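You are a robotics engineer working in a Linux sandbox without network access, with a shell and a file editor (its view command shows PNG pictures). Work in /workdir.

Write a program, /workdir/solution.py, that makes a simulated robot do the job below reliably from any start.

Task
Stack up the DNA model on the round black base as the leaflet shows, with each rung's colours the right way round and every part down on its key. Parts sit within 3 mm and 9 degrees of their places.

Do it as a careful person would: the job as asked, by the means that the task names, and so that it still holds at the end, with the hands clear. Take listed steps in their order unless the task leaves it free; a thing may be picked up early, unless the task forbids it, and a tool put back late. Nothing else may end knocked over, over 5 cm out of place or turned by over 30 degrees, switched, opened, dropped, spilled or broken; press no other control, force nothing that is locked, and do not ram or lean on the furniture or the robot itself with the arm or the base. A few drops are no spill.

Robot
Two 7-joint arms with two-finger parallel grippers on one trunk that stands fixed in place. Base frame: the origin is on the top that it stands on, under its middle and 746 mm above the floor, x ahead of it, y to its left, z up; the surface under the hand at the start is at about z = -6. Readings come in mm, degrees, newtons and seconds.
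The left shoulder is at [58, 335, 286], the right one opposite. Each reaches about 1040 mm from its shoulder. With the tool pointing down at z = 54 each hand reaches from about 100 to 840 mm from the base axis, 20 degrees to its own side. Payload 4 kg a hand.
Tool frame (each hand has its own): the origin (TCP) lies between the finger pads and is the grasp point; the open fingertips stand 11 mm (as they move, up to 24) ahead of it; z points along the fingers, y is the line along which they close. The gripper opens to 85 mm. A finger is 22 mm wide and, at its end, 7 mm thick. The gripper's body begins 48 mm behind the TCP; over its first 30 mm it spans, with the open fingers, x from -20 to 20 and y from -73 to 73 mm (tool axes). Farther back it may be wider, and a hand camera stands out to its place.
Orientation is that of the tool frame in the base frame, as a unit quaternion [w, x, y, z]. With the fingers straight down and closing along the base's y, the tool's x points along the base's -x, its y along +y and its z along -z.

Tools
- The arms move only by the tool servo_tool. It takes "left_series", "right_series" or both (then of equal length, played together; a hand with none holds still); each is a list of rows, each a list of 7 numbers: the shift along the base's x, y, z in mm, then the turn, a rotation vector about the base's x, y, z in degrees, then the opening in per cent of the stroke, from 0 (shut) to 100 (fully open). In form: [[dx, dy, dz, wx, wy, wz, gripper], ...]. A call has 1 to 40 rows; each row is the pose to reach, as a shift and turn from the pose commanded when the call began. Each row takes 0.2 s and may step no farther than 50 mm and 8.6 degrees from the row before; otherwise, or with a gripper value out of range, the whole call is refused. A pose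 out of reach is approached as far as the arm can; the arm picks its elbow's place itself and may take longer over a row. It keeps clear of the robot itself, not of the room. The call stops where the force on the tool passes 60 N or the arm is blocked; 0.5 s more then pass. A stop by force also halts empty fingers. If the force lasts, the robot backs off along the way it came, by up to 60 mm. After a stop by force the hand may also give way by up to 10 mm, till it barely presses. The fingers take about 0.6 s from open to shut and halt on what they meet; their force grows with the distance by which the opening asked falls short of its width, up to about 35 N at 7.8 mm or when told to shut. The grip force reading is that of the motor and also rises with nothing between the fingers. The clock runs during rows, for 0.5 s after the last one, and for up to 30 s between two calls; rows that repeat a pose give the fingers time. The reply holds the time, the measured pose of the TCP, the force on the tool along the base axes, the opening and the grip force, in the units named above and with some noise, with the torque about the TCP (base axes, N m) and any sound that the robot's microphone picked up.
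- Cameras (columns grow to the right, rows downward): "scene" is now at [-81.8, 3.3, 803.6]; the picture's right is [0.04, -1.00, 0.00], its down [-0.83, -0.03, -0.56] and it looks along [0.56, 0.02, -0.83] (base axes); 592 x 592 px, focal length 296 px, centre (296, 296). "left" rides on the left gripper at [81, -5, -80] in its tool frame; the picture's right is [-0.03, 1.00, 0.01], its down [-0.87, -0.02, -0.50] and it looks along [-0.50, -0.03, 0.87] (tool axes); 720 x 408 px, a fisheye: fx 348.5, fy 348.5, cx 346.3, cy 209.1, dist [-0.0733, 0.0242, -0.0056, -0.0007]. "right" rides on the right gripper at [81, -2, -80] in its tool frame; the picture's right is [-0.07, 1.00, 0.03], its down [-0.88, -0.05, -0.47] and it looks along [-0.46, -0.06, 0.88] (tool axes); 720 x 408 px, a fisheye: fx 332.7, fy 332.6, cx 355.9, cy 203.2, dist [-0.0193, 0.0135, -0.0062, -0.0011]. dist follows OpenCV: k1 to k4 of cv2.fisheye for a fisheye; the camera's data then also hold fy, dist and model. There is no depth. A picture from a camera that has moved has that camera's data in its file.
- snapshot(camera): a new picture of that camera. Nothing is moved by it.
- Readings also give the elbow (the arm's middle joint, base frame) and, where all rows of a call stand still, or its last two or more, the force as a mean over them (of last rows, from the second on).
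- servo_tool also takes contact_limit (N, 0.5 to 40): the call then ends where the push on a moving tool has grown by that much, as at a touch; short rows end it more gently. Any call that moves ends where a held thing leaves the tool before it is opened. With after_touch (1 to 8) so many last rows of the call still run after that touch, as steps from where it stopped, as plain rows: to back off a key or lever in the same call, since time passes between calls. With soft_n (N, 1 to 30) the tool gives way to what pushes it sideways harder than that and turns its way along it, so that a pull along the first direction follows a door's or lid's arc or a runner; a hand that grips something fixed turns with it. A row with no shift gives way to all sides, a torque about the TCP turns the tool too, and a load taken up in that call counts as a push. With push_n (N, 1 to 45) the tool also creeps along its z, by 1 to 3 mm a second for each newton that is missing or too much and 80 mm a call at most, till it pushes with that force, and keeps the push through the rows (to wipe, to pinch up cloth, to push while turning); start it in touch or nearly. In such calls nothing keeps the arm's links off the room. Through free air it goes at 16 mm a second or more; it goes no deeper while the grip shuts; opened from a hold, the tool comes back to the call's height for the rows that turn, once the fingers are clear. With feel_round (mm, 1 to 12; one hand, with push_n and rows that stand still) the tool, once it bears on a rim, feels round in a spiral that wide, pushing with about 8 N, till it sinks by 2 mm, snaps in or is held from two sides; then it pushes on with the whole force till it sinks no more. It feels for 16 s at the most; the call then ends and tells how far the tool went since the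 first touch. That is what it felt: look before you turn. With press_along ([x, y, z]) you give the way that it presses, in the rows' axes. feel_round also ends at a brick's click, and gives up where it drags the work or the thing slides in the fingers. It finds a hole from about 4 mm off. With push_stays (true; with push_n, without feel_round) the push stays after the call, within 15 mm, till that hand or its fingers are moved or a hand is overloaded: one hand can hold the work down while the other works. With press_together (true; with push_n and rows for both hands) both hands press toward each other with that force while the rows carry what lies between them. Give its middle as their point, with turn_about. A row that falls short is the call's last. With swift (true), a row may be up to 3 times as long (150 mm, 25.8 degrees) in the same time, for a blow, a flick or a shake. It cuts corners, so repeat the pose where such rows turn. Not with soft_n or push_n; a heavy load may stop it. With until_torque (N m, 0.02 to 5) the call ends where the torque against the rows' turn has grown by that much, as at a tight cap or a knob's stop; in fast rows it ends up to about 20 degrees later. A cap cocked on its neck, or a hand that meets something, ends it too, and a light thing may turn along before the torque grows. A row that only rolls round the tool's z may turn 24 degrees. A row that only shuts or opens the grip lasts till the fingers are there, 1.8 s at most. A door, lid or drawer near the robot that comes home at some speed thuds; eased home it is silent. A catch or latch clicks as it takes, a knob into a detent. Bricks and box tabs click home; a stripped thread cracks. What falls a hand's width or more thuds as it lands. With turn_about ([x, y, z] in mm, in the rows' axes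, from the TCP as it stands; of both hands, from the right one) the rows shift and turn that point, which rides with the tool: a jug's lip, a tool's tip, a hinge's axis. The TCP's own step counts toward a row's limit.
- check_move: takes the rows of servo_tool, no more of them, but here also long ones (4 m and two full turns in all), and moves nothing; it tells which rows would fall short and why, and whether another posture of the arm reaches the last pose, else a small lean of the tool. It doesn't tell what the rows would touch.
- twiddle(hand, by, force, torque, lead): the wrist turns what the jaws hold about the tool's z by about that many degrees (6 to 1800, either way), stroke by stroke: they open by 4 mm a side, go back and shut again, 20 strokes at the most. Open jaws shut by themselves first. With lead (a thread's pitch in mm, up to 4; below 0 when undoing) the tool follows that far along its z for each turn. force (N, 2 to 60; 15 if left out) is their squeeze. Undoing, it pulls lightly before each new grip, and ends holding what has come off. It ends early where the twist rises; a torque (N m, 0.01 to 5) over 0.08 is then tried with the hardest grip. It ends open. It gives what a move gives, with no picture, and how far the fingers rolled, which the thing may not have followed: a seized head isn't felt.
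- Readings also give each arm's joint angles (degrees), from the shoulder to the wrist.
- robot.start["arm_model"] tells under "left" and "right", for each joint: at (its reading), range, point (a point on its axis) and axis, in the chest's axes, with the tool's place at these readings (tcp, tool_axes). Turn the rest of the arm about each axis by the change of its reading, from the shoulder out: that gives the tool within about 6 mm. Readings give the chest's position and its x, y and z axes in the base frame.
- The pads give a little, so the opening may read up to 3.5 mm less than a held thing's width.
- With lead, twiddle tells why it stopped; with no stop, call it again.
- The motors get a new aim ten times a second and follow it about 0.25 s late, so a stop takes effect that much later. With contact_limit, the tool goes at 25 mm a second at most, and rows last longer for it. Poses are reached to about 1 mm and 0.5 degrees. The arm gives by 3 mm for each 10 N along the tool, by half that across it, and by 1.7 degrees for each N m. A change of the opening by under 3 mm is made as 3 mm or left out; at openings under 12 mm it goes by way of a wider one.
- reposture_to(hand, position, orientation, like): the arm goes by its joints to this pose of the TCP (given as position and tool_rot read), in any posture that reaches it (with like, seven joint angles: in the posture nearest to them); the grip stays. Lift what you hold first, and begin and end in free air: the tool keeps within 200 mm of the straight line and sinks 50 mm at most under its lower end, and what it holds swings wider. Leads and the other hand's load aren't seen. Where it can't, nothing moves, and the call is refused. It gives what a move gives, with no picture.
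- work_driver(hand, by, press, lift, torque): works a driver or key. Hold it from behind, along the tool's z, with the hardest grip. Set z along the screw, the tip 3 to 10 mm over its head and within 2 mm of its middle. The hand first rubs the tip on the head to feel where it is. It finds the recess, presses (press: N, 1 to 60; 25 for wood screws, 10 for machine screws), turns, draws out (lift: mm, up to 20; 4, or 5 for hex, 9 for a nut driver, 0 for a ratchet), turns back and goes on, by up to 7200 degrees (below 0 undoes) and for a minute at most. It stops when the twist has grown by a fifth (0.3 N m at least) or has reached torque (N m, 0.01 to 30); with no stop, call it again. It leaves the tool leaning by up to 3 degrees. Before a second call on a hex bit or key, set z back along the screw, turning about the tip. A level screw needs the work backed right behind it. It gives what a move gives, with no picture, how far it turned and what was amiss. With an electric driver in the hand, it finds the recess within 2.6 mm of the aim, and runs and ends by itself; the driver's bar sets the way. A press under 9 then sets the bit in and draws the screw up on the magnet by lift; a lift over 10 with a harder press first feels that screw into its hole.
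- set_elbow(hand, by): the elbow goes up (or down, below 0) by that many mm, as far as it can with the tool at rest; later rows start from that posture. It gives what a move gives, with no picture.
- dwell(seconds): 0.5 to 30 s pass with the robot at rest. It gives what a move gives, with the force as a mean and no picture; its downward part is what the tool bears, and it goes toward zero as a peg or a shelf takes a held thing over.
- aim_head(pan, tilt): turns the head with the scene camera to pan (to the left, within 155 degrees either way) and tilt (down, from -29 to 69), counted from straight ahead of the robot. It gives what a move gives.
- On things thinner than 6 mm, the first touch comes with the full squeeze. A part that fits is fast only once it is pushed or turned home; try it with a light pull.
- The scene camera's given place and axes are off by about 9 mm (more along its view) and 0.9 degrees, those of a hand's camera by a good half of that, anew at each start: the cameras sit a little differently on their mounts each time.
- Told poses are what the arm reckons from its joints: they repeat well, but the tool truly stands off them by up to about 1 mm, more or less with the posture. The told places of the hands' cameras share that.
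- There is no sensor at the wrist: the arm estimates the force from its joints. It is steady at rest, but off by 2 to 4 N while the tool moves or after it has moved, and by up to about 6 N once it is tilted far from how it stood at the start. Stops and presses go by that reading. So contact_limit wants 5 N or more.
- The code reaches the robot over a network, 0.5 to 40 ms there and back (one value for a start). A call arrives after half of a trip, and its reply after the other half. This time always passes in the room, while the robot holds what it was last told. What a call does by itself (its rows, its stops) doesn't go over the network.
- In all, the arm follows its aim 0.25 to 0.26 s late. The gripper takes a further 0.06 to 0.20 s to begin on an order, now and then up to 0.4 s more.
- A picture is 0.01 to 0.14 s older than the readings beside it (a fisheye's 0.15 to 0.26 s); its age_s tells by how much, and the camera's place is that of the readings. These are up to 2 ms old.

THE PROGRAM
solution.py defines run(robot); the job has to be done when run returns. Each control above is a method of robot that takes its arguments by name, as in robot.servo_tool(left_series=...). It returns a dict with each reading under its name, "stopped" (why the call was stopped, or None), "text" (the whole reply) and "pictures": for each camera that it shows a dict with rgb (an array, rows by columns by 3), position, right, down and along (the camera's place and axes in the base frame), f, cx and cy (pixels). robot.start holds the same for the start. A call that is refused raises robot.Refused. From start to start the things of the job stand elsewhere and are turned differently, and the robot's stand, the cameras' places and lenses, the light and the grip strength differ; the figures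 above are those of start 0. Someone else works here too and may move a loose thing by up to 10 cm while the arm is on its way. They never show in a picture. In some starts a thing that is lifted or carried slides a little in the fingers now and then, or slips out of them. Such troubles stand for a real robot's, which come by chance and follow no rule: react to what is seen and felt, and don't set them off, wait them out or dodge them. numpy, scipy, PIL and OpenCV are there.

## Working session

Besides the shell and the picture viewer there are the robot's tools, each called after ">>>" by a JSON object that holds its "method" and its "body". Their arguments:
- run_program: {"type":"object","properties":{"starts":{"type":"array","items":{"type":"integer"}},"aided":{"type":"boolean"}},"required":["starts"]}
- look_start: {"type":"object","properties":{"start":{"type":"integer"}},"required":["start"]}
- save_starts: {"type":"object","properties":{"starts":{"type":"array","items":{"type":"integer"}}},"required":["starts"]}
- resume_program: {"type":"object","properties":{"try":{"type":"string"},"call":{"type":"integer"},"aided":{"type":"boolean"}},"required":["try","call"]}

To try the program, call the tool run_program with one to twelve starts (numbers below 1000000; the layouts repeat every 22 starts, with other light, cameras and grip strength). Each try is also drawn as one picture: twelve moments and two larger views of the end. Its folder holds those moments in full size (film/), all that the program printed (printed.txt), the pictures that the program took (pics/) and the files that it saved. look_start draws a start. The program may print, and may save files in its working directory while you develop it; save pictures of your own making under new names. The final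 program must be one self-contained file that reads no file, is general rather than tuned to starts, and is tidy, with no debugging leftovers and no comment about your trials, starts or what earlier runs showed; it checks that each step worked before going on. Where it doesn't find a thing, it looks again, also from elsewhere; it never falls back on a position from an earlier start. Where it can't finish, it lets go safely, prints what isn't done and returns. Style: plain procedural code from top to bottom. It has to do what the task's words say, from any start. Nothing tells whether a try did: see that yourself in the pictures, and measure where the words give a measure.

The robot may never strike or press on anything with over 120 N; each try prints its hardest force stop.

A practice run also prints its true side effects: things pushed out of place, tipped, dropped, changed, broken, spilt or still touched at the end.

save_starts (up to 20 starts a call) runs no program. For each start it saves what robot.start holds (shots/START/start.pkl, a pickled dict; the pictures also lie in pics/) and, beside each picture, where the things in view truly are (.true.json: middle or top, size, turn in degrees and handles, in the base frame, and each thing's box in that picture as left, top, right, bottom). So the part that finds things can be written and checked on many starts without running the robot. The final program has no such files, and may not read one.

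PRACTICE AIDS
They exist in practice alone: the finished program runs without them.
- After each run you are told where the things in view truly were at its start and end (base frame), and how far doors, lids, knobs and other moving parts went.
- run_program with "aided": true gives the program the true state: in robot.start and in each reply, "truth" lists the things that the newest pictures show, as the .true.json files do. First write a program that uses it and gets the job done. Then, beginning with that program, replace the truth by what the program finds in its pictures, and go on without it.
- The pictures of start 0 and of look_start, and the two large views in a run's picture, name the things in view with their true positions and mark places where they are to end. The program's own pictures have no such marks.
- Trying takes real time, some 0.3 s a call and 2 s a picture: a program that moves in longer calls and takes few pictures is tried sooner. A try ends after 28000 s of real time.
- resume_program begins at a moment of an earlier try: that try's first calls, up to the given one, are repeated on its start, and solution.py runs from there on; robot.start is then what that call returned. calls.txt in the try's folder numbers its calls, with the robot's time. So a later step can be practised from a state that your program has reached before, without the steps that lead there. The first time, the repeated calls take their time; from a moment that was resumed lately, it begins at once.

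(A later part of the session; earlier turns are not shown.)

```bash
cd /workdir && cat src/c_vision.py
```

```text
# ---------------------------------------------------------------- fitting shapes to edges

def oval_edge(middle, radii, count, first=0.0, last=360.0):
    """Points and tangents along a level ellipse."""
    angle = np.radians(first + (last - first) * (np.arange(count) + 0.5) / count)
    a, b = np.broadcast_to(radii, 2)
    points = np.asarray(middle, float) + np.c_[a * np.cos(angle), b * np.sin(angle), 0 * angle]
    return np.c_[points, -a * np.sin(angle), b * np.cos(angle), 0 * angle]


def line_edge(start, end, count):
    start, end = np.asarray(start, float), np.asarray(end, float)
    points = start + (end - start) * np.linspace(0.1, 0.9, count)[:, None]
    return np.c_[points, np.tile(end - start, (count, 1))]


def ball_edge(middle, radius, eye):
    toward = (eye - middle) / np.linalg.norm(eye - middle)
    first = np.cross(toward, (1, 0.1, 0))
    first /= np.linalg.norm(first)
    axes = np.array([first, np.cross(toward, first), toward])
    ring = oval_edge((0, 0, 0), radius, 18)
    return np.c_[middle + ring[:, :3] @ axes, ring[:, 3:] @ axes]


def polygon_edge(corners, height, counts):
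    return np.vstack([line_edge((*corners[k], height), (*corners[(k + 1) % 4], height), counts[k % 2])
                      for k in range(4)])


def unhidden(edge, eye, boxes, yaw=0.0):
    """The edge without what lies behind these boxes, which stand turned by yaw."""
    axes = turn("z", yaw)
    for low, high in boxes:
        edge = edge[~crosses_box(eye @ axes, edge[:, :3] @ axes, low, high)]
    return edge


def hub_edge(top, key_yaw, eye):
    half = np.array([KEY_LENGTH / 2 + 0.4, KEY_WIDTH / 2 + 0.4, 0])
    key = (top * UP - half, (top + KEY_HEIGHT) * UP + half)
    return unhidden(oval_edge((0, 0, top - HUB_BEVEL), HUB_RADIUS - HUB_BEVEL, 48), eye, [key], key_yaw)


def rung_half_edge(eye):
    """The outline of the arm along +x, with its two balls."""
    hub, arm = ((-12, -11, 0), (12, 11, 12)), ((12, -7, 1), (48.5, 7, 9.3))
    ball, rod = ((43, 9, 9.5), (56, 21.5, 21)), ((47, 3, 5), (54, 10, 13))
    sides = []
    for y in (-6.6, 6.6):
        z = 1.8 if eye[1] * np.sign(y) > 6.6 else 9.1
        sides.append(line_edge((13, y, z), (48, y, z), 12))
    purple = ball_edge(np.array([49.5, 15.3, 15.2]), 5.7, eye)
    black = ball_edge(np.array([52.1, 0, 4.6]), 6.1, eye)
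    return np.vstack([unhidden(np.vstack(sides), eye, [hub, ball, rod]),
                      unhidden(black[black[:, 0] > 49.5], eye, [hub, arm, ball, rod]),
                      unhidden(purple, eye, [((46, 19, 16), (51, 24.5, 21))])])


def outline(kind, eye):
    """The edges of a thing as seen from the eye, in its own frame: rows of point and tangent."""
    if kind == "leaflet":
        half = SHEET_WIDTH / 2
        edges = [polygon_edge(((-half, 0), (half, 0), (half, SHEET_HEIGHT), (-half, SHEET_HEIGHT)), 0, (24, 24))]
        edges += [oval_edge((x, y, 0), (a, b), 20, 150, 390) for x, y, a, b, _ in SHEET_DISCS]
    elif kind == "base":
        edges = [oval_edge((0, 0, BASE_RIM), BASE_RADIUS - 0.2, 80), polygon_edge(LABEL, BASE_TOP, (18, 6)),
                 oval_edge((40, 0, BASE_TOP), 5, 20), hub_edge(POST_TOP, 0, eye)]
    elif kind == "spacer":
        edges = [hub_edge(HUB_HEIGHT, 0, eye)]
        away = np.hypot(eye[0], eye[1])
        if away > 3 * HUB_RADIUS:
            front, spread = heading(eye), np.degrees(np.arccos(HUB_RADIUS / away))
            edges.append(oval_edge((0, 0, HUB_BEVEL), HUB_RADIUS - HUB_BEVEL, 14, front - spread, front + spread))
            for side in (-spread, spread):
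                foot = turn("z", front + side)[:, 0] * HUB_RADIUS
                edges.append(line_edge(foot, foot + HUB_HEIGHT * UP, 3))
    else:
        mirror = np.array([-1, -1, 1])
        edges = [hub_edge(HUB_HEIGHT, TWIST, eye), rung_half_edge(eye),
                 rung_half_edge(eye * mirror) * np.tile(mirror, 2)]
    return np.vstack(edges)


def match_edges(kind, view, pose, scale, reach):
    """Looks across each model edge for the picture's edge within reach (pixels).

    Gives the model points, the pixels found, the edge normals and a weight for each.
    """
    edge = outline(kind, apply(inverse(pose), view["pose"][:3, 3]) / scale)
    local = edge[:, :3] * scale
    points = apply(pose, local)
    pixels = project(view, points)
    along = project(view, points + 0.01 * edge[:, 3:] @ pose[:3, :3].T) - pixels
    along /= np.linalg.norm(along, axis=1, keepdims=True) + 1e-12
    normal = along[:, ::-1] * (1, -1)
    steps = np.arange(-reach - 1, reach + 1.01, 0.5)
    line = pixels[:, None] + normal[:, None] * steps[None, :, None]
    profile = sum(sample(view["image"], line + k * along[:, None]) for k in (-1, 0, 1)) / 3
    slope = np.linalg.norm(profile[:, 2:] - profile[:, :-2], axis=2)
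    peak = (slope[:, 1:-1] >= slope[:, 2:]) & (slope[:, 1:-1] > slope[:, :-2])
    steps = steps[2:-2]
    merit = slope[:, 1:-1] * peak * np.exp(-0.5 * (steps / reach) ** 2)
    row, best = np.arange(len(merit)), merit.argmax(1)
    before, at, after = slope[row, best], slope[row, best + 1], slope[row, best + 2]
    offset = steps[best] + peak[row, best] * 0.25 * (before - after) / np.minimum(before - 2 * at + after, -1e-6)
    weight = np.clip(merit[row, best] / 0.04, 0, 1) ** 2
    seen = in_sight(view, points)
    return local[seen], (pixels + normal * offset[:, None])[seen], normal[seen], weight[seen]


def edge_errors(views, matches, pose, grow=1.0):
    return np.concatenate([((project(view, apply(pose, local * grow)) - found) * normal).sum(1)
                           for view, (local, found, normal, _) in zip(views, matches)])


def fit(kind, views, guess, scale, slack, reaches=(7, 5, 3, 2, 1.5)):
    """Fits a thing's outline to the views; slack tells how far each coordinate may be off the guess.

    Gives the pose and, of the worst view, the share of the outline that lies on an edge.
    """
    pose, firmness = guess, 1 / np.asarray(slack, float) ** 2
    for reach in reaches:
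        matches = [match_edges(kind, view, pose, scale, reach) for view in views]
        weight = np.concatenate([match[3] for match in matches])
        if weight.sum() < 6:
            return guess, 0.0
        error = edge_errors(views, matches, pose)
        slopes = np.array([edge_errors(views, matches, nudged(pose, 0.01 * axis)) - error
                           for axis in np.eye(6)]).T / 0.01
        change, trust = np.zeros(6), weight
        for _ in range(6):
            change = -np.linalg.solve(slopes.T @ (slopes * trust[:, None]) + np.diag(firmness),
                                      slopes.T @ (trust * error) + firmness * difference(pose, guess))
            trust = weight / (1 + ((error + slopes @ change) / (0.45 * reach)) ** 2) ** 2
        pose = nudged(pose, change)
    shares = [np.sum((np.abs(edge_errors([view], [match], pose)) < 1) * np.sqrt(match[3])) / max(len(match[3]), 25)
              for view, match in zip(views, matches)]
    return pose, float(min(shares))


def best_of(fits):
    """Of several pairs of pose and share, the one with the greatest share."""
    return max(fits, key=lambda found: found[1])


def key_direction(views, pose, scale):
    """The yaw of a spacer's key within the pose's frame, by its long edges."""
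    span = np.arange(-13, 13.01, 0.33)
    along, across = np.meshgrid(np.arange(-7, 7.01, 0.5), span, indexing="ij")
    angles = np.arange(0, 180, 2.0)
    merit = np.zeros(len(angles))
    for view in views:
        eye = apply(inverse(pose), view["pose"][:3, 3]) / scale
        height = HUB_HEIGHT + KEY_HEIGHT / 2
        shade = np.log(view["image"].mean(2) + 0.08)
        for k, angle in enumerate(angles):
            local = np.dstack([along, across, np.full(along.shape, height)]) @ turn("z", angle).T
            on_hub = local + (local - eye) * (height - HUB_HEIGHT) / (eye[2] - height)
            inside = np.clip(HUB_RADIUS - 1 - np.hypot(on_hub[..., 0], on_hub[..., 1]), 0, 1)
            sideways = abs(eye @ turn("z", angle)[:, 1]) / (eye[2] - height)
            inside *= np.clip(KEY_WIDTH / 2 + sideways * KEY_HEIGHT / 2 + 2 - np.abs(across), 0, 1)
            patch = sample(shade, project(view, apply(pose, local * scale)))
            step = np.gradient(patch - cv2.GaussianBlur(patch, (0, 0), 4), axis=1)
            merit[k] += np.sum(np.sum(np.tanh(step / 0.03) * inside, axis=0) ** 2)
    best = int(merit.argmax())
    off = wrap(angles - angles[best], 180)
    weight = np.maximum(merit - 0.85 * merit[best], 0) * (np.abs(off) < 12)
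    return angles[best] + weight @ off / weight.sum()


# ---------------------------------------------------------------- finding things

def ring_score(shade, seen, radius, softness):
    """For each pixel, how well a circle of that radius (pixels) round it is brighter inside."""
    slope = np.gradient(cv2.GaussianBlur(shade, (0, 0), 1.0))
    size = np.hypot(*slope) + softness
    span = np.arange(-int(radius) - 4, int(radius) + 5)
    offsets = np.meshgrid(span, span, indexing="ij")
    away = np.hypot(*offsets) + 1e-6
    ring = np.exp(-0.5 * (away - radius) ** 2)
    ring /= ring.sum()
    return -sum(cv2.filter2D((part / size * seen).astype(np.float32), -1, ring * offset / away,
                             borderType=cv2.BORDER_CONSTANT) for part, offset in zip(slope, offsets))


def find_base(view, low, high, table, scales):
    """The dark disc with its yellow label: its pose, its scale and how clear it is."""
    pitch = 2.0
    image, points, seen = plan_view(view, low, high, table + BASE_RIM, pitch)
    dark = -np.log(image.mean(2) + 0.05)
    scores = np.array([ring_score(dark, seen, BASE_RADIUS * scale / pitch, 0.03) for scale in scales])
    size, row, column = np.unravel_index(scores.argmax(), scores.shape)
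    middle, scale = np.r_[points[row, column, :2], table], scales[size]
    label = np.array([(x, y, BASE_TOP) for x in np.linspace(-33, 33, 15) for y in (-45, -40, -35)]) * scale
    yaws = np.arange(0, 360, 1.5)
    spots = np.array([apply(upright(middle, yaw), label) for yaw in yaws])
    colour = sample(view["image"], project(view, spots))
    yellow = (colour[..., :2].min(-1) - 0.75 * colour[..., 2]).mean(1)
    return upright(middle, yaws[yellow.argmax()]), scale, float(scores.max())


def sheet_pose(position, yaw):
    return frame(position, turn("z", yaw) @ turn("x", SHEET_SLOPE))


def find_leaflet(view, table, middle, spread, yaws):
    """The pose of the leaflet's face, by its pattern of dark discs on white, and how well it matches."""
    spots, shades = [], []
    for x, y, a, b, darkness in SHEET_DISCS:
        for dx, dy in ((-0.6, 0), (0.6, -0.2), (0.2, -0.65)):
            spots.append((x + dx * a, y + dy * b, 0))
            shades.append(-darkness)
        spots += [(x - a - 9, y, 0), (x + a + 9, y, 0), (x - a - 4, y - b + 4, 0), (x + a + 4, y - b + 4, 0)]
        shades += [0, 0, 0, 0]
    shades = np.array(shades) - np.mean(shades)
    shades /= np.linalg.norm(shades)
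    grey = view["image"].mean(2)
    best, match = sheet_pose((*middle[:2], table), yaws[0]), -1.0
    for pitch in (spread / 25, spread / 125):
        span = np.arange(-spread, spread + 0.1, pitch)
        places = np.array([(middle[0] + x, middle[1] + y, table) for x in span for y in span])
        for yaw in yaws:
            seen = sample(grey, project(view, places[:, None] + apply(sheet_pose((0, 0, 0), yaw), spots)))
            seen -= seen.mean(1, keepdims=True)
            scores = seen @ shades / (np.linalg.norm(seen, axis=1) + 0.1)
            if scores.max() > match:
                best, match = sheet_pose(places[scores.argmax()], yaw), float(scores.max())
        middle, spread, yaws = best[:3, 3], 2 * pitch, yaw_of(best) + np.arange(-4, 4.1, 1.0)
    return best, match


def leading_colour(view, pose, arms):
    """The colour of the first of a rung's two arms, which lie at these places, and how clear it is."""
    spots = apply(pose, [[(x + dx, y + dy, 0) for dx in (-1, 0, 1) for dy in (-1, 0, 1)] for x, y in arms])
    if not in_sight(view, spots).all():
        return None, 0.0
    lead, other = np.log(sample(view["image"], project(view, spots)).mean(1) + 0.03)
    tint = lead - other - np.mean(lead - other)
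    red, yellow = tint @ (0.77, -0.62, -0.15), tint @ (0.58, 0.21, -0.79)
    clarity = abs(abs(red) - abs(yellow)) / (np.linalg.norm(tint) + 0.15)
    if abs(red) > abs(yellow):
        return ("red" if red > 0 else "green"), clarity
    return ("yellow" if yellow > 0 else "blue"), clarity


def colours_right(kind, views, pose, scale):
    """Whether the views leave no doubt that a part in this pose is of that kind and that way round."""
    top = pose @ frame(0.9 * HUB_HEIGHT * scale * UP)
    votes = [leading_colour(view, top, ((x, 0), (-x, 0))) for view in views for x in (22, 30, 38)]
    if kind != "spacer" and min(c if k == kind else -c for k, c in votes) < 0: print("  COLOUR", kind, votes)  #DBG
    return kind == "spacer" or sum(clarity if colour == kind else -clarity for colour, clarity in votes) >= 0


def share_of(mask, points, places):
    """The share of these places at which the mask of a plan view is set."""
    pitch = points[1, 0, 0] - points[0, 0, 0]
    index = np.rint((np.asarray(places)[:, :2] - points[0, 0, :2]) / pitch).astype(int)
    inside = ((index >= 0) & (index < mask.shape)).all(1)
    return mask[index[inside, 0], index[inside, 1]].sum() / len(index)


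def spot_rungs(image, points, seen, scale):
    """Rungs in a plan view, as (kind, middle, yaw): a coloured bar, a white hub, the partner's bar."""
    masks = {name: mask & seen for name, mask in colour_masks(image).items()}
    pale = (hue_sat_val(image)[1] < 0.27) & seen
    hub = oval_edge((0, 0, 0), 6 * scale, 12)[:, :3]
    arm = np.array([(x, y, 0) for x in range(18, 44, 3) for y in (-4, 0, 4)]) * scale
    found = []
    for colour in ("blue", "red", "green"):
        solid = cv2.morphologyEx(masks[colour].astype(np.uint8), cv2.MORPH_CLOSE, np.ones((5, 5), np.uint8))
        solid = cv2.morphologyEx(solid, cv2.MORPH_OPEN, np.ones((3, 3), np.uint8))
        partners = points[masks[PARTNER[colour]]]
        for patch in blobs(solid, points, 200, 1100):
            axis, length, width = long_axis(patch)
            if not (22 < length < 56 and 7 < width < 28):
                continue
            near = patch.mean(0)
            for way in (axis, -axis):
                pose = upright(near + 30 * scale * way, heading(way))
                if (share_of(pale, points, apply(pose, hub)) < 0.7
                        or share_of(masks[PARTNER[colour]], points, apply(pose, arm)) < 0.3):
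                    continue
                local = np.abs(apply(inverse(pose), partners) / scale - (30, 0, 0))
                far = partners[(local[:, 0] < 20) & (local[:, 1] < 12)].mean(0)
                kind = colour if colour in RUNGS else PARTNER[colour]
                middle = (near + far) / 2
                if all(np.linalg.norm(middle - other[1]) > 12 for other in found):
                    found.append((kind, middle, heading(near - far) + (0 if kind == colour else 180)))
    return found


def spot_discs(image, points, seen, scale):
    """The middles of white discs of a hub's size in a plan view, leaving out those that bear arms."""
    pitch = points[1, 0, 0] - points[0, 0, 0]
    score = ring_score(np.log(image.min(2) + 0.1), seen, HUB_RADIUS * scale / pitch, 0.012 * pitch)
    peaks = (score == cv2.dilate(score, np.ones((13, 13), np.uint8))) & (score > 0.42) & seen
    masks = colour_masks(image)
    coloured = masks["red"] | masks["green"] | masks["blue"]
    pale = hue_sat_val(image)[1] < 0.27
    inner, outer = (oval_edge((0, 0, 0), radius * scale, 36)[:, :3] for radius in (7, 17))
    return [middle for middle in points[peaks]
            if share_of(pale, points, middle + inner) > 0.7 and share_of(coloured, points, middle + outer) < 0.08]


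def measure(kind, views, guess, scale, slack=(8, 8, 5, 8, 8, 10)):
    """Fits a part that may also lie tilted or higher than guessed. Gives its pose and share."""
    plain = fit(kind, views, guess, scale, slack)
    if plain[1] > 0.75:
        return plain
    top = frame(HUB_HEIGHT * scale * UP)
    tilt, tilted = 24 if kind == "spacer" else 10, []
    for way in range(0, 360, 60):
        lean = np.r_[0, 0, 0, tilt * turn("z", way)[:, 0]]
        start = nudged(upright((guess @ top)[:3, 3], yaw_of(guess)), lean) @ inverse(top)
        tilted.append(fit(kind, views, start, scale, slack, (5, 3, 2, 1.5)))
    best = best_of(tilted)
    return best if best[1] > plain[1] + 0.05 else plain


def with_key(kind, views, pose, scale):
    """The pose, for a spacer turned onto its key."""
    if kind != "spacer":
        return pose
    return pose @ upright((0, 0, 0), wrap(key_direction(views, pose, scale), 180))


def spot_parts(view, low, high, foot, scale):
    """The parts that a view shows within an area at about this height, each roughly fitted."""
    image, points, seen = plan_view(view, low, high, foot + HUB_HEIGHT * scale, 1.25)
    spots = spot_rungs(image, points, seen, scale)
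    spots += [("spacer", middle, 0.0) for middle in spot_discs(image, points, seen, scale)
              if all(np.linalg.norm(middle - rung[1]) > 18 for rung in spots)]
    parts = []
    for kind, middle, yaw in spots:
        pose, share = fit(kind, [view], upright((*middle[:2], foot), yaw), scale, (8, 8, 1, 8, 8, 10), (5, 3, 2))
        if share > 0.62:
            parts.append({"kind": kind, "pose": pose, "share": share})
    return parts
```

```bash
cd /workdir && cat src/d_motion.py
```

```text
# ---------------------------------------------------------------- moving the arms

def tool_pose(job, hand):
    w, x, y, z = job["reading"][hand + "_tool_rot"]
    return frame(job["reading"][hand + "_position"], Rotation.from_quat([x, y, z, w]).as_matrix())


def grip_width(job, hand):
    return job["reading"][hand + "_grip_width"]


def look(job, hand):
    """A new view from a hand's camera."""
    tool, load = tool_pose(job, hand), job["load"]
    picture = job["robot"].snapshot(camera=hand)["pictures"][hand]
    view = make_view(picture, tool @ job["mount"][hand], tool, grip_width(job, hand))
    return view if load is None else screened(view, part_balls(load["kind"], tool @ load["pose"], job["scale"]))


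def wrist_offset(hand, tool):
    return tool[:3, 3] - WRIST_TO_TCP * tool[:3, 2] - SHOULDER[hand]


def split_turn(hand, tool):
    """The tool's turn as a lean from straight down (a rotation vector), the heading of the arm,
    and the roll of the wrist, which is zero with the camera on the side away from the shoulder."""
    axis = np.array([tool[1, 2], -tool[0, 2], 0.0])
    size = np.linalg.norm(axis)
    lean = axis / max(size, 1e-9) * np.arctan2(size, -tool[2, 2])
    outward = heading(wrist_offset(hand, tool))
    return lean, outward, wrap(heading(cv2.Rodrigues(-lean)[0] @ tool[:3, 0]) - outward)


def part_balls(kind, pose, scale):
    """A part as balls: rows of x, y, z, radius."""
    balls = [(0, 0, 8, 13)]
    if kind != "spacer":
        for side in (-1, 1):
            balls += [(side * x, 0, 5, 7.5) for x in (18, 26, 34, 43, 52)] + [(side * 49, side * 17, 15, 8)]
    balls = np.array(balls, float) * scale
    return np.c_[apply(pose, balls[:, :3]), balls[:, 3]]


def hand_balls(job, tool, load=None):
    balls = HAND_BALLS
    if load is not None:
        balls = np.vstack([balls, part_balls(load["kind"], load["pose"], job["scale"])])
    return np.c_[apply(tool, balls[:, :3]), balls[:, 3]]


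def stack_height(job, level):
    """The highest point of the model with so many parts on it."""
    return job["table"] + (POST_TOP + HUB_HEIGHT * level + (11 if level % 2 else KEY_HEIGHT)) * job["scale"]


def rise_needed(job, balls, margin, level=None):
    """For each ball, how far it must rise to be clear of the model and of the leaflet."""
    radius, scale = balls[:, 3] + margin, job["scale"]
    rise = np.full(len(balls), -np.inf)
    away = np.linalg.norm(balls[:, :2] - job["middle"], axis=1)
    for reach, top in ((BASE_RADIUS * scale, job["table"] + BASE_TOP * scale),
                       (RUNG_REACH * scale, stack_height(job, job["level"] if level is None else level))):
        room = radius ** 2 - np.maximum(away - reach, 0) ** 2
        rise = np.where(room > 0, np.maximum(rise, top + np.sqrt(np.abs(room)) - balls[:, 2]), rise)
    local = apply(inverse(upright(job["sheet"][:3, 3], yaw_of(job["sheet"]))), balls[:, :3])
    slope = np.radians(SHEET_SLOPE)
    over = (np.abs(local[:, 0]) < SHEET_WIDTH / 2 + radius) & (local[:, 1] < SHEET_DEPTH + radius)
    face = np.minimum(local[:, 1] * np.tan(slope) + radius / np.cos(slope), SHEET_HEIGHT * np.sin(slope) + 5 + radius)
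    return np.where(over, np.maximum(rise, face - local[:, 2]), rise)


def raised(job, hand, tool, load=None):
    """The pose, raised till the hand and its load are well clear and the elbow can fold to it."""
    balls = hand_balls(job, tool, load)
    clutter = job["table"] + BOARD_HEIGHT + RUNG_HEIGHT * job["scale"] + 12
    wrist = wrist_offset(hand, tool)
    room = (NEAREST_WRIST + 6) ** 2 - wrist[:2] @ wrist[:2]
    rise = max(0, rise_needed(job, balls, 12).max(), (clutter + balls[:, 3] - balls[:, 2]).max(),
               np.sqrt(room) - wrist[2] if room > 0 else 0)
    return shifted(tool, rise * UP)


def route(job, hand, start, goal, load=None):
    """Poses from start to goal that pass over everything, keep a load low and roll the wrist the way it can go."""
    lean0, outward0, roll0 = split_turn(hand, start)
    lean1, outward1, roll1 = split_turn(hand, goal)
    yaw0, yaw1 = outward0 + roll0, outward1 + roll1
    count = int(max(np.linalg.norm(goal[:3, 3] - start[:3, 3]) / 30,
                    np.hypot(yaw1 - yaw0, np.degrees(np.linalg.norm(lean1 - lean0))) / 7)) + 2
    line = np.linspace(start[:3, 3], goal[:3, 3], count)
    if load is not None:
        line[1:-1, 2] = line[:, 2].min()
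    poses = []
    for point, share in zip(line, np.linspace(0, 1, count)):
        axes = cv2.Rodrigues(lean0 + share * (lean1 - lean0))[0] @ tool_axes(yaw0 + share * (yaw1 - yaw0))
        poses.append(raised(job, hand, frame(point, axes), load))
    heights = np.array([pose[2, 3] for pose in poses])
    lifted = np.pad(np.where(heights > line[:, 2] + 0.01, heights, -np.inf), 1, constant_values=-np.inf)
    heights = np.max([heights, lifted[:-2], lifted[2:]], axis=0)
    heights = np.minimum(np.maximum.accumulate(heights), np.maximum.accumulate(heights[::-1])[::-1])
    return [shifted(pose, (height - pose[2, 3]) * UP) for pose, height in zip(poses, heights)] + [goal]


def steps_through(start, poses, step):
    """The poses, with more between them so that none is over step mm or 8 degrees from the last."""
    fine = []
    for pose in poses:
        change = difference(pose, start)
        count = int(np.ceil(max(np.linalg.norm(change[:3]) / step, np.linalg.norm(change[3:]) / 8) - 1e-6))
        fine += [nudged(start, change * k / count) for k in range(1, count + 1)]
        start = pose
    return fine or [start]


def rows_to(job, hand, poses):
    grip = float(np.clip(100 * job["opening"][hand] / STROKE, 0, 100))
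    return [[*map(float, difference(pose, job["aim"][hand])), grip] for pose in poses]


def play(job, hand, poses, **options):
    """One servo call through the poses. Tells whether the hand got to the last one unhindered."""
    job["reading"] = job["robot"].servo_tool(**{hand + "_series": rows_to(job, hand, poses)}, **options)
    miss = difference(tool_pose(job, hand), poses[-1])
    hindered = job["reading"]["stopped"] or "out of reach" in job["reading"]["text"]
    job["aim"][hand] = tool_pose(job, hand) if hindered else nudged(poses[-1], 0.3 * miss)
    if (hindered or np.linalg.norm(miss[:3]) > 4) and not options: print("   !", hand, miss.round(1), job["reading"]["stopped"], job["reading"][hand + "_joint angles"])  #DBG
    return not job["reading"]["stopped"] and np.linalg.norm(miss[:3]) < 4 and np.linalg.norm(miss[3:]) < 2


def joints_of(job, hand):
    return np.array(job["reading"][hand + "_joint angles"], float)


def arm_at(job, hand, joints):
    """The elbow's place, the TCP's place and the tool's motion for each joint's degree, in a posture."""
    model = job["robot"].start["arm_model"][hand]
    pose, points, axes = frame(job["robot"].start["chest position"]), [], []
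    for point, axis, angle in zip(np.array(model["point"]), np.array(model["axis"]), joints - model["at"]):
        points.append(apply(pose, point))
        axes.append(pose[:3, :3] @ axis)
        pose = pose @ nudged(frame(point), np.r_[0, 0, 0, angle * axis]) @ frame(-point)
    tcp = apply(pose, model["tcp"])
    return points[3], tcp, np.c_[np.radians(np.cross(axes, tcp - np.array(points))), axes].T


def posture_risk(job, hand, joints, poses):
    """By how much the elbow would overstep its room, or a joint its range, on the way through the poses.

    The arm follows its rows with the least motion of its joints, so its posture can be foreseen.
    """
    poses = [job["aim"][hand]] + steps_through(job["aim"][hand], poses, 30)
    side = np.sign(SHOULDER[hand][1])
    bound = max(side * job["alcove"] + ELBOW_ROOM, side * SHOULDER[hand][1])
    risk = -np.inf
    for before, after in zip(poses, poses[1:] + poses[-1:]):
        elbow, _, motion = arm_at(job, hand, joints)
        risk = max(risk, side * elbow[1] - bound, np.abs(joints[::2]).max() - 163)
        change = difference(after, before)
        halfway = joints + np.linalg.pinv(motion) @ change / 2
        joints = joints + np.linalg.pinv(arm_at(job, hand, halfway)[2]) @ change
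    return risk


def nearby_postures(job, hand):
    """Postures with the elbow swung either way, to which the arm can go with its tool hardly moving."""
    start, postures = joints_of(job, hand), []
    _, tcp, motion = arm_at(job, hand, start)
    for way in (-1, 1):
        joints, step = start, way * np.linalg.svd(motion)[2][-1]
        for count in range(1, 41):
            free = np.linalg.svd(arm_at(job, hand, joints + 2 * step)[2])[2][-1]
            step = free * np.sign(free @ step)
            joints = joints + 4 * step
            if np.linalg.norm(arm_at(job, hand, (start + joints) / 2)[1] - tcp) > 25:
                break
            if count % 4 == 0:
                postures.append(joints)
    return postures


def reposture(job, hand, tool, joints):
    x, y, z, w = map(float, Rotation.from_matrix(tool[:3, :3]).as_quat())
    was = joints_of(job, hand).round(), job["reading"][hand + "_elbow"]  #DBG
    with suppress(job["robot"].Refused):
        job["reading"] = job["robot"].reposture_to(hand=hand, position=tool[:3, 3].tolist(), orientation=[w, x, y, z],
                                                   like=[float(angle) for angle in joints])
        job["aim"][hand] = tool_pose(job, hand)
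    print("   reposture", hand, *was, "->", joints_of(job, hand).round(), job["reading"][hand + "_elbow"], np.abs(joints_of(job, hand) - joints).max().round(1), job["reading"]["stopped"])  #DBG


def mind_elbow(job, hand, poses):
    """Brings a sunken elbow back up, and swings it round if the poses would take it near a wall."""
    wrist = wrist_offset(hand, job["aim"][hand])
    axis = wrist / np.linalg.norm(wrist)
    elbow = np.array(job["reading"][hand + "_elbow"]) - SHOULDER[hand]
    pivot = axis * (elbow @ axis)
    sunk = pivot[2] + np.linalg.norm(elbow - pivot) * np.hypot(axis[0], axis[1]) - elbow[2]
    if sunk > 60:
        job["reading"] = job["robot"].set_elbow(hand=hand, by=float(sunk - 15))
        print("   elbow", hand, elbow.round(), round(sunk), "->", job["reading"][hand + "_elbow"])  #DBG
    free_air = shifted(raised(job, hand, shifted(job["aim"][hand], -30 * UP), job["load"]), 30 * UP)
    for _ in range(3):
        risk = posture_risk(job, hand, joints_of(job, hand), poses)
        postures = nearby_postures(job, hand) if risk > 0 else []
        risks = [max(posture_risk(job, hand, joints, poses), -20) + 0.04 * np.linalg.norm(joints - joints_of(job, hand))
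                 for joints in postures]
        if risk > 5: print("   risk", hand, round(risk), np.round(risks))  #DBG
        if min(risks, default=risk) > risk - 5:
            return
        follow(job, hand, [free_air], 20)
        reposture(job, hand, free_air, postures[np.argmin(risks)])


def follow(job, hand, poses, step=45.0):
    """Moves through the poses and settles. Tells whether the hand arrived."""
    fine = steps_through(job["aim"][hand], poses, step)
    for first in range(0, len(fine), 38):
        rest = [] if fine[first + 38:] else fine[-1:] * 2
        if not play(job, hand, fine[first:first + 38] + rest):
            return False
    return True


def go_to(job, hand, goal):
    """Moves over everything to the goal, minding the elbow. Tells whether the hand arrived."""
    mind_elbow(job, hand, route(job, hand, job["aim"][hand], goal, job["load"]))
    return follow(job, hand, route(job, hand, job["aim"][hand], goal, job["load"]))


def travel(job, hand, goal):
    """Takes the hand, with what it holds, to the goal while the other one is parked."""
    park(job, OTHER[hand])
    job["parked"].discard(hand)
    if go_to(job, hand, goal):
        return True
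    if job["load"] is not None and not still_holding(job, hand):
        return False
    # Away from the trunk and the walls, the arm has room to try once more.
    aim = job["aim"][hand]
    roomy = np.array([330, job["alcove"], aim[2, 3] + 30]) - aim[:3, 3]
    go_to(job, hand, raised(job, hand, shifted(aim, np.clip(roomy, -50, 50)), job["load"]))
    return go_to(job, hand, goal)


def can_follow(job, hand, stations):
    """Asks the robot whether the hand could travel through these poses once the other one is parked."""
    park(job, OTHER[hand])
    poses, last = [], job["aim"][hand]
    for station in stations:
        poses += route(job, hand, last, station)[-2::-5][::-1] + [station]
        last = station
    reply = job["robot"].check_move(**{hand + "_series": rows_to(job, hand, poses[:40])})
    if "fall short" in reply["text"]: print("   check", len(poses), reply["text"][:170])  #DBG
    return "fall short" not in reply["text"]


def set_opening(job, hand, opening):
    job["opening"][hand] = opening
    play(job, hand, [job["aim"][hand]] * 2)


def still_holding(job, hand):
    return grip_width(job, hand) > 2.5


def park(job, hand):
    """Lifts an arm out of the other one's way, with its elbow up and its wrist in mid range."""
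    if hand in job["parked"]:
        return
    place = SHOULDER[hand] + (500, 0, 280)
    place[1] = np.clip(place[1], job["alcove"] - ELBOW_ROOM + 30, job["alcove"] + ELBOW_ROOM - 30)
    outward = heading(place - SHOULDER[hand])
    goal = frame(place, tool_axes(outward, -25))
    if not go_to(job, hand, goal) or np.abs(joints_of(job, hand)[::2]).max() > 45:
        reposture(job, hand, shifted(goal, -30 * UP), (outward, 10, 0, 55, 0, 90, 0))
    job["parked"].add(hand)


def feel_toward(job, hand, goal, step, limit):
    """Goes slowly toward the goal till the push has grown by limit. Tells whether it touched."""
    start = job["aim"][hand]
    way = goal[:3, 3] - start[:3, 3]
    play(job, hand, steps_through(start, [goal], max(step, np.linalg.norm(way) / 39)), contact_limit=limit)
    if not job["reading"]["stopped"]:
        return False
    share = (tool_pose(job, hand)[:3, 3] - start[:3, 3]) @ way / (way @ way)
    job["aim"][hand] = shifted(start, share * way)
    return True


def viewpoint(job, hand, target, distance, yaw, lean):
    """The tool's pose for the camera to look at the target from that far."""
    axes = tool_axes(yaw, lean)
    return raised(job, hand, frame(target - axes @ apply(job["mount"][hand], (0, 0, distance)), axes))
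```

```bash
cd /workdir && cat src/e_survey.py
```

```text
# ---------------------------------------------------------------- getting to know the table

def new_job(robot):
    """What the program knows; the room is filled in as it is seen."""
    job = {"robot": robot, "reading": robot.start, "aim": {}, "opening": {}, "mount": {}, "parked": set(),
           "table": -6.0, "scale": 1.0, "middle": None, "alcove": None, "sheet": None, "base": {}, "boards": [],
           "order": [], "parts": [], "level": 0, "load": None, "failures": []}
    for hand in HANDS:
        job["aim"][hand], job["opening"][hand] = tool_pose(job, hand), STROKE
        job["mount"][hand] = inverse(job["aim"][hand]) @ camera_frame(robot.start["pictures"][hand])
    return job


def overview(job, picture):
    """Finds the base and the leaflet in a picture of the head's. Tells whether both were clear."""
    view = make_view(picture)
    base, scale, roundness = find_base(view, *TABLE_AREA, job["table"], np.arange(0.88, 1.15, 0.03))
    sheet, match = find_leaflet(view, job["table"], (520, 30), 300, np.arange(-135, -44, 4.0))
    sheet, share = fit("leaflet", [view], sheet, 1.0, (20, 20, 2, 1, 1, 5), (4, 3, 2))
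    job.update(middle=base[:2, 3], alcove=base[1, 3], scale=scale, sheet=sheet)
    return roundness > 0.55 and match > 0.6 and share > 0.6


def clear_the_view(job):
    """Parks both arms and looks the table over with the head."""
    overview(job, job["robot"].start["pictures"]["scene"])
    for hand in HANDS:
        high = shifted(job["aim"][hand], max(0, 370 - job["aim"][hand][2, 3]) * UP)
        follow(job, hand, [high])
        aside = frame((420, 0.75 * SHOULDER[hand][1] + 0.4 * job["alcove"], 420), high[:3, :3])
        unroll = 80 * np.sign(joints_of(job, hand)[6]) * np.sign(SHOULDER[hand][1])
        poses = [nudged(high, (0, 0, 0, 0, 0, unroll / 2)), nudged(aside, (0, 0, 0, 0, 0, unroll))]
        mind_elbow(job, hand, poses)
        follow(job, hand, poses)
        park(job, hand)
    for pan, tilt in ((0, 62), (12, 55), (-12, 55), (0, 69)):
        job["reading"] = job["robot"].aim_head(pan=pan, tilt=tilt)
        if overview(job, job["robot"].snapshot(camera="scene")["pictures"]["scene"]):
            return True
    return False


def sight_base(job, view):
    """The base's pose as one view shows it, or None. Its rim has several edges, so several depths are tried."""
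    guess, _, _ = find_base(view, job["middle"] - 190, job["middle"] + 190, job["table"],
                            job["scale"] * np.arange(0.88, 1.13, 0.03))
    rough, _ = fit("base", [view], guess, job["scale"], (20, 20, 20, 3, 3, 10), (16, 12, 8, 5, 3, 2, 1.5))
    ray = rough[:3, 3] - view["pose"][:3, 3]
    pose, share = best_of(fit("base", [view], shifted(levelled(rough, 90), stretch * ray), job["scale"],
                              (20, 20, 20, 1, 1, 10), (3, 2, 1.5, 1.5)) for stretch in np.linspace(-0.04, 0.04, 5))
    if share < 0.78: print("   base", pose[:3, 3].round(1), round(yaw_of(pose), 1), round(share, 2))  #DBG
    return pose if share > 0.65 else None


def solve_mount(job, hand, sightings):
    """The camera's mount, the base's pose and the scale that agree best with all sightings.

    The arm may stand a little off its told pose in each; the last value is the most that it does.
    """
    matches = [match_edges("base", view, pose, job["scale"], 2) for view, pose in sightings]
    weight = 2 * np.sqrt(np.concatenate([match[3] for match in matches]))

    def errors(x):
        mount, strays = nudged(job["mount"][hand], x), x[11:].reshape(-1, 6)
        views = [dict(view, pose=nudged(view["tool"], stray) @ mount) for (view, _), stray in zip(sightings, strays)]
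        misses = edge_errors(views, matches, upright(x[6:9], x[9]), x[10] / job["scale"])
        return np.r_[misses * weight, x[:3] / 7, x[3:6] / 0.5, np.ravel(strays / np.repeat((0.4, 0.1), 3))]

    last = sightings[-1][1]
    guess = np.r_[np.zeros(6), last[:3, 3], yaw_of(last), job["scale"], np.zeros(6 * len(sightings))]
    x = least_squares(errors, guess, x_scale="jac", max_nfev=10).x
    x = least_squares(errors, x, x_scale="jac", loss="soft_l1", max_nfev=20).x
    print("   mount", hand, x[:10].round(2), x[10].round(4), np.abs(x[11:]).max().round(2))  #DBG
    return nudged(job["mount"][hand], x), upright(x[6:9], x[9]), x[10], np.abs(x[11:]).max()


def calibrate(job, hand, offset):
    """Finds how the camera sits on the hand by viewing the base from all round, and ties its
    heights to the fingertips by touching the key. Tells whether the measurements agreed."""
    sightings = []
    job["opening"][hand] = STROKE
    park(job, hand)
    for roll, lean, distance in ((0, 0, 230), (-50, 18, 170), (-85, 0, 150), (-40, -18, 190), (0, 0, 145),
                                 (40, 22, 160), (90, 0, 150), (85, -18, 190), (40, -5, 240)):
        target = np.r_[job["middle"], job["table"] + BASE_TOP]
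        yaw = heading(target - SHOULDER[hand]) + (roll + offset) * np.sign(SHOULDER[hand][1])
        travel(job, hand, viewpoint(job, hand, target, distance, yaw, lean))
        view = look(job, hand)
        pose = sight_base(job, view)
        if pose is not None:
            sightings.append((view, pose))
            job["middle"] = pose[:2, 3]
    yaws = np.array([yaw_of(pose) for _, pose in sightings])
    sightings = [sighting for sighting, yaw in zip(sightings, yaws) if np.median(np.abs(wrap(yaws - yaw))) < 2.5]
    if len(sightings) < 7:
        return False
    mount, base, scale, worst = solve_mount(job, hand, sightings)
    if worst > 1.7:
        return False
    key = apply(base, (POST_TOP + KEY_HEIGHT) * scale * UP)
    outward = turn("z", heading(key - SHOULDER[hand]))[:, 0]
    lean = np.clip(np.degrees((NEAREST_WRIST - np.linalg.norm((key - SHOULDER[hand])[:2])) / WRIST_TO_TCP), 0, 20)
    axes = tool_axes(heading(outward), lean)
    brink = np.abs(outward @ base[:3, :2]) @ (KEY_LENGTH / 2 - 1.3, KEY_WIDTH / 2 - 1.3)
    touch = frame(key + min(lean, 1) * brink * outward - fingertip(0) * axes[:, 2], axes)
    job["opening"][hand] = 0.0
    travel(job, hand, shifted(touch, 8 * UP))
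    touched = feel_toward(job, hand, shifted(touch, -8 * UP), 0.5, 5)
    error = tool_pose(job, hand)[2, 3] - touch[2, 3]
    follow(job, hand, [shifted(touch, 30 * UP)])
    print("   touch", touched, round(error, 2), round(lean, 1))  #DBG
    if not touched or abs(error) > 5:
        return False
    job["scale"] = (scale + job["scale"]) / 2 if job["base"] else scale
    job["mount"][hand], job["base"][hand] = shifted(mount, -error * UP), shifted(base, error * UP)
    job["middle"], job["alcove"], job["table"] = base[:2, 3], base[1, 3], base[2, 3] + error
    return True


def read_leaflet(job):
    """Reads which colour leads in each step, from as many places as it takes to be sure."""
    votes = [dict.fromkeys(PARTNER, 0.0) for _ in SHEET_ARMS]
    for hand in sorted(HANDS, key=lambda hand: -abs(SHOULDER[hand][1] - job["sheet"][1, 3])):
        job["opening"][hand] = STROKE
        for x, y, distance in ((-100, 180, 250), (100, 180, 250), (0, 200, 230), (-150, 120, 200)):
            target = apply(job["sheet"], (x, y, 0))
            facing = viewpoint(job, hand, target, distance, yaw_of(job["sheet"]) - 90, 25)
            roll = split_turn(hand, facing)[2]
            camera = nudged(facing @ job["mount"][hand], (0, 0, 0, 0, 0, np.clip(roll, -130, 130) - roll))
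            tool = raised(job, hand, camera @ inverse(job["mount"][hand]))
            if np.linalg.norm(wrist_offset(hand, tool)) > FARTHEST_WRIST - 20:
                continue
            travel(job, hand, tool)
            view = look(job, hand)
            sheet, _ = find_leaflet(view, job["table"] + 4, job["sheet"][:2, 3], 125,
                                    yaw_of(job["sheet"]) + np.arange(-20, 21, 4.0))
            sheet, share = fit("leaflet", [view], sheet, 1.0, (20, 20, 10, 2, 2, 5), (12, 8, 5, 3, 2))
            print("   sheet", sheet[:3, 3].round(), round(share, 2), [(c, round(float(q), 2)) for c, q in (leading_colour(view, sheet, k) for k in SHEET_ARMS)])  #DBG
            if share < 0.5:
                continue
            job["sheet"] = sheet
            for arms, vote in zip(SHEET_ARMS, votes):
                colour, clarity = leading_colour(view, sheet, arms)
                if colour:
                    vote[colour] += clarity
            if all(2 * max(vote.values()) - sum(vote.values()) > 0.15 for vote in votes):
                return [max(vote, key=vote.get) for vote in votes]
    return None


def building_order(leads):
    """The kind of each part from the bottom up, with its turn against the base."""
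    order = []
    for step, colour in enumerate(leads):
        order.append((colour, TWIST * step) if colour in RUNGS else (PARTNER[colour], TWIST * step + 180))
        order.append(("spacer", TWIST * (step + 1)))
    return order[:-1]


def find_boards(job, views):
    """The outlines of the wooden boards."""
    wood, total = 0.0, 1e-9
    for view in views:
        image, points, seen = plan_view(view, *TABLE_AREA, job["table"] + BOARD_HEIGHT, 1.5)
        weight = seen * (300 / np.linalg.norm(points - view["pose"][:3, 3], axis=2)) ** 6
        wood, total = wood + weight * colour_masks(image)["wood"], total + weight
    mask = cv2.morphologyEx((wood > 0.4 * total).astype(np.uint8), cv2.MORPH_OPEN, np.ones((11, 11), np.uint8))
    mask = cv2.morphologyEx(mask, cv2.MORPH_CLOSE, np.ones((21, 21), np.uint8))
    return [cv2.boxPoints(cv2.minAreaRect(patch[:, :2].astype(np.float32))) for patch in blobs(mask, points, 15000, 1e5)]


def board_depth(job, point):
    """How far a point lies inside a board's outline; below zero it is over the bare table."""
    return max([cv2.pointPolygonTest(board, (float(point[0]), float(point[1])), True) for board in job["boards"]],
               default=-100.0)


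def survey(job, least_rows=1):
    """Maps the loose parts with both hands' cameras, from further places while any is missing."""
    views, sightings = [], []
    for row, (x, yaw, lean) in enumerate(((270, 85, -15), (200, 0, 0), (410, 40, -10))):
        for hand in sorted(HANDS, key=lambda hand: hand in job["parked"]):
            side = np.sign(SHOULDER[hand][1])
            job["opening"][hand] = STROKE
            if row:
                park(job, hand)
            for offset in (70, 175, 280, 385):
                target = np.array([x, job["alcove"] + side * offset, job["table"]])
                outward = heading(target - SHOULDER[hand])
                roll = np.clip(-side * yaw - outward, -75, 75)
                travel(job, hand, viewpoint(job, hand, target, 290, outward + roll, lean))
                views.append(look(job, hand))
                low, high = np.maximum(target[:2] - 300, TABLE_AREA[0]), np.minimum(target[:2] + 300, TABLE_AREA[1])
                sightings += [(part, views[-1]) for part in loose_parts(job, views[-1], low, high)]
        job["parts"] = merged(job, sightings)
        if len(job["boards"]) < 2:
            job["boards"] = find_boards(job, views)
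        print("   survey", row, len(job["parts"]), parts_missing(job))  #DBG
        if row + 1 >= least_rows and not parts_missing(job):
            return


def merged(job, sightings):
    """One part for each group of sightings; a white disc on a rung is that rung's hub."""
    groups, parts = [], []
    for part, view in sorted(sightings, key=lambda sighting: (sighting[0]["kind"] == "spacer", -sighting[0]["share"])):
        group = next((group for group in groups if same_part(group[0][0], part, 16)), None)
        if group is None:
            groups.append([(part, view)])
        else:
            group.append((part, view))
    for group in groups:
        kind, pose = group[0][0]["kind"], group[0][0]["pose"]
        views = sorted((view for _, view in group), key=lambda view: apart(view["pose"], pose))[:3]
        pose, _ = fit(kind, views, pose, job["scale"], (8, 8, 4, 5, 5, 10), (5, 3, 2, 1.5))
        sure = len(group) > 1 or group[0][0]["share"] > 0.75
        if kind != "spacer" or (sure and all(apart(other["pose"], pose) > 18 for other in parts)):
            parts.append({"kind": kind, "pose": levelled(pose, 8)})
    return parts


def loose_parts(job, view, low, high):
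    """The parts in a view, without what the model and the leaflet's print only make look like one."""
    eye = view["pose"][:3, 3]
    half = HUB_RADIUS * job["scale"] + 2
    model = np.r_[job["middle"] - half, job["table"]], np.r_[job["middle"] + half, stack_height(job, job["level"])]
    to_sheet, face = inverse(job["sheet"]), ((-SHEET_WIDTH / 2, 0, -5), (SHEET_WIDTH / 2, SHEET_HEIGHT, 5))
    parts = []
    for part in spot_parts(view, low, high, job["table"] + 0.6 * BOARD_HEIGHT, job["scale"]):
        top = apply(part["pose"], HUB_HEIGHT * UP)
        if not crosses_box(eye, top, *model) and not crosses_box(apply(to_sheet, eye), apply(to_sheet, top), *face):
            parts.append(part)
    return parts


def same_part(first, second, within):
    return first["kind"] == second["kind"] and apart(first["pose"], second["pose"]) < within


def parts_missing(job):
    needed = [kind for kind, _ in job["order"][job["level"]:]]
    found = [part["kind"] for part in job["parts"]]
    return any(found.count(kind) < needed.count(kind) for kind in set(needed))
```

```bash
cd /workdir && cat src/f_plan.py
```

```text
# ---------------------------------------------------------------- planning

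def grip_size(job, by_key):
    return (KEY_WIDTH if by_key else 2 * HUB_RADIUS) * job["scale"]


def place_of(job, hand, level):
    """Where the part of this level belongs, going by the base alone."""
    height = (POST_TOP + HUB_HEIGHT * level) * job["scale"]
    return job["base"][hand] @ upright(height * UP, job["order"][level][1])


def strain(job, hand, tool):
    """How awkward a pose is for the arm; infinite where it is out of reach or too near the room."""
    wrist = wrist_offset(hand, tool)
    reach = np.linalg.norm(wrist)
    other_arm = np.linalg.norm(wrist[:2] + SHOULDER[hand][:2] - SHOULDER[OTHER[hand]][:2]) - WRIST_TO_OTHER_ARM
    if not NEAREST_WRIST <= reach <= FARTHEST_WRIST or other_arm < 0:
        return np.inf
    roll = abs(split_turn(hand, tool)[2])
    balls = hand_balls(job, tool)[2:]
    wall = HAND_ROOM - np.max(np.abs(balls[:, 1] - job["alcove"]) + balls[:, 3])
    pillar = np.min(np.linalg.norm(balls[:, None, :2] - PILLARS[:, :2], axis=2) - PILLARS[:, 2] - balls[:, 3:])
    if roll > 150 or wall < 0 or pillar < 0:
        return np.inf
    excess = (roll - 90, 275 - reach, reach - 650, 50 - wall, 30 - pillar, 40 - other_arm)
    return float(np.maximum(excess, 0) @ (0.3, 0.4, 0.3, 0.3, 0.5, 1.0))


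def finger_gap(tool, opening, balls):
    """The least distance from the open fingers to the balls."""
    local = apply(inverse(tool), balls[:, :3])
    local[:, 1] = np.abs(local[:, 1]) - opening / 2
    local[:, 2] -= fingertip(opening)
    gaps = [np.linalg.norm(local - np.clip(local, low, high), axis=1) - balls[:, 3] for low, high in FINGER_BOXES]
    return float(np.min(gaps, initial=100))


def hand_gap(job, tool, balls):
    """The least distance from the hand's body and camera to the balls and the boards."""
    own = hand_balls(job, tool)[6:]
    gaps = np.linalg.norm(own[:, None, :3] - balls[:, :3], axis=2) - own[:, 3:] - balls[:, 3]
    return float(np.min(gaps, initial=np.min(own[:, 2] - own[:, 3]) - job["table"] - BOARD_HEIGHT))


def grasp_on(job, pose, spin, lean, by_key):
    """The tool's pose in the frame of a part, how much of the part's height the pads then cover,
    and how far the fingertips stay from a board that stands higher than they do."""
    axes, size = tool_axes(spin, lean), grip_size(job, by_key)
    toward_corner = np.clip(lean / 5, -5, 5)
    least, top = (HUB_HEIGHT + 0.8, HUB_HEIGHT + KEY_HEIGHT) if by_key else (1.5, HUB_HEIGHT)
    height = least * job["scale"] + (11 - abs(toward_corner)) * np.sin(np.radians(abs(lean)))
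    grasp = frame(height * UP - axes @ (toward_corner, 0, fingertip(size)), axes)
    half = size / 2 + FINGER_ROOM
    tips = apply(pose @ grasp, [(x, side * y, fingertip(size)) for x in (-11, 0, 11) for y in (half, half + 7)
                                for side in (-1, 1)])
    shortfalls = job["table"] + BOARD_HEIGHT - tips[:, 2]
    margin, lift = 100.0, 0.0
    for tip, shortfall in zip(tips, shortfalls):
        if shortfall > 1.5:
            depth = board_depth(job, tip)
            margin, lift = min(margin, max(-depth, 0)), max(lift, shortfall + 1 if depth > 0 else 0)
    return shifted(grasp, lift * UP), top * job["scale"] - height - lift, margin


def ways_to_take(job, part, level):
    """The grasps that reach a part with so many parts on the model, each with its cost."""
    pose, scale = part["pose"], job["scale"]
    others = np.vstack([np.zeros((0, 4))] + [part_balls(other["kind"], other["pose"], scale)
                                             for other in job["parts"] if other is not part])
    if part["kind"] == "spacer":
        grips = [(spin, False, 0) for spin in range(0, 360, 15)] + [(0, True, 60), (180, True, 60)]
    else:
        grips = [(way + skew, False, abs(skew)) for way in (0, 180) for skew in (-16, -8, 0, 8, 16)]
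        grips += [(TWIST, True, 60), (TWIST + 180, True, 60)]
    ways = []
    for leans in ((0, -6, 6, -12, 12), (-18, 18, -24, 24, -30, 30)):
        for lean, (spin, by_key, cost) in product(leans, grips):
            grasp, cover, margin = grasp_on(job, pose, spin, lean, by_key)
            tool = pose @ grasp
            gap = min(finger_gap(tool, grip_size(job, by_key) + 2 * FINGER_ROOM, others), hand_gap(job, tool, others))
            if cover < 3 or gap < 0.5 or rise_needed(job, hand_balls(job, tool)[2:], 4, level).max() > 0:
                continue
            cost += 2 * abs(lean) + 4 * max(7 - gap, 0) + 4 * max(7 - cover, 0) ** 2 + 5 * max(6 - margin, 0)
            for failed, penalty in job["failures"]:
                if apart(failed, tool) < 25:
                    cost += penalty + 150 * (abs(failed[:3, 1] @ tool[:3, 1]) > 0.94)
            for hand in HANDS:
                total = cost + strain(job, hand, tool) + 6 * (hand in job["parked"])
                if total < np.inf:
                    ways.append({"part": part, "hand": hand, "grasp": grasp, "by_key": by_key, "cost": total,
                                 "firm": cover > 5.5 and abs(lean) <= 12 and not by_key and tilt_of(pose) < 1})
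        if sum(way["cost"] < 50 for way in ways) > 8:
            break
    return ways


def direct_plans(job, ways, level):
    """Those of the grasps with which the part can go straight to its place at this level."""
    plans = []
    for way in ways:
        for spin in (0, 180) if way["part"]["kind"] == "spacer" else (0,):
            goal = place_of(job, way["hand"], level) @ upright((0, 0, 0), spin)
            cost = way["cost"] + strain(job, way["hand"], goal @ way["grasp"]) if way["firm"] else np.inf
            if cost < np.inf:
                plans.append(dict(way, goal=goal, cost=cost, direct=True))
    return plans


def free_places(job, part):
    """Poses in which the part would lie flat and clear of everything else."""
    others = np.vstack([np.full((1, 4), -1e4)] + [part_balls(other["kind"], other["pose"], job["scale"])
                                                  for other in job["parts"] if other is not part])
    places = []
    for x, y, yaw in product(range(190, 480, 25), range(-350, 351, 25), range(0, 360, 45)):
        place = upright((x, job["alcove"] + y, job["table"]), yaw)
        balls = part_balls(part["kind"], place, job["scale"])
        if np.linalg.norm(place[:2, 3] - job["middle"]) < 150 * job["scale"] or rise_needed(job, balls, 25).max() > 0:
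            continue
        depths = np.array([board_depth(job, ball) for ball in balls])
        gaps = np.linalg.norm(balls[:, None, :2] - others[:, :2], axis=2) - others[:, 3] - balls[:, 3:]
        if (depths.min() > 18 or (depths.max() < -18 and depths[0] < -38)) and gaps.min() > 10 and gaps[0].min() > 25:
            places.append(shifted(place, BOARD_HEIGHT * (depths[0] > 0) * UP))
    return places


def detour_plans(job, ways):
    """Plans that lay the part down somewhere from where it can then go straight to its place."""
    if not ways:
        return []
    part = ways[0]["part"]
    level = job["level"] + [kind for kind, _ in job["order"][job["level"]:]].index(part["kind"])
    places, plans = free_places(job, part), []
    for way in sorted(ways, key=lambda way: way["cost"])[:6]:
        costs = [strain(job, way["hand"], place @ way["grasp"]) + 0.05 * apart(place, part["pose"])
                 + handiness(job, place, level) for place in places]
        for index in np.argsort(costs):
            balls = hand_balls(job, places[index] @ way["grasp"])
            if costs[index] < np.inf and rise_needed(job, balls, 10).max() <= 0:
                plans.append(dict(way, goal=places[index], cost=100 + way["cost"] + costs[index], direct=False))
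                break
    return plans


def handiness(job, place, level):
    """The least strain of taking a part upright from this place to that level."""
    least = np.inf
    for hand, spin in product(HANDS, (0, 180)):
        grasp = frame(25 * UP, tool_axes(spin))
        if rise_needed(job, hand_balls(job, place @ grasp), 8, len(job["order"])).max() <= 0:
            least = min(least, strain(job, hand, place @ grasp) + strain(job, hand, place_of(job, hand, level) @ grasp))
    return least


def first_workable(job, plans):
    """The cheapest plan that the arm can follow, or None."""
    refused = []
    for plan in sorted(plans, key=lambda plan: plan["cost"]):
        hand, pick = plan["hand"], plan["part"]["pose"] @ plan["grasp"]
        if any(hand == other and np.abs(difference(pick, tool)).max() < 10 for other, tool in refused):
            continue
        if can_follow(job, hand, [pick, plan["goal"] @ plan["grasp"]]):
            return plan
        refused.append((hand, pick))
        if len(refused) > 12:
            break
    return None


def plan_transfer(job, parts, direct=True, like=None):
    """The best way to bring one of these parts to the model, by way of a clear place if need be."""
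    ways = [ways_to_take(job, part, job["level"]) for part in parts]
    for way in sum(ways, []):
        way["cost"] += 0.3 * min(np.linalg.norm(way["part"]["pose"][:2, 3] - job["middle"]) - 170, 0)
        if like is not None:
            way["cost"] += 0.4 * min(np.linalg.norm(difference(way["part"]["pose"] @ way["grasp"], like)[3:]), 60)
    plan = first_workable(job, direct_plans(job, sum(ways, []), job["level"])) if direct else None
    if plan is not None and plan["cost"] < 150:
        return plan
    for some in sorted(ways, key=lambda some: min((way["cost"] for way in some), default=np.inf)):
        detour = first_workable(job, detour_plans(job, some))
        if detour is not None:
            return detour if plan is None or detour["cost"] < plan["cost"] else plan
    return plan


def soon_blocked(job):
    """The loose parts that can be taken now, but not once the model has grown."""
    near = [part for part in job["parts"] if np.linalg.norm(part["pose"][:2, 3] - job["middle"]) < 170]
    needed = [kind for kind, _ in job["order"][job["level"] + 1:]]
    return [part for part in near if part["kind"] in needed
            and not ways_to_take(job, part, job["level"] + 2) and ways_to_take(job, part, job["level"])]
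```

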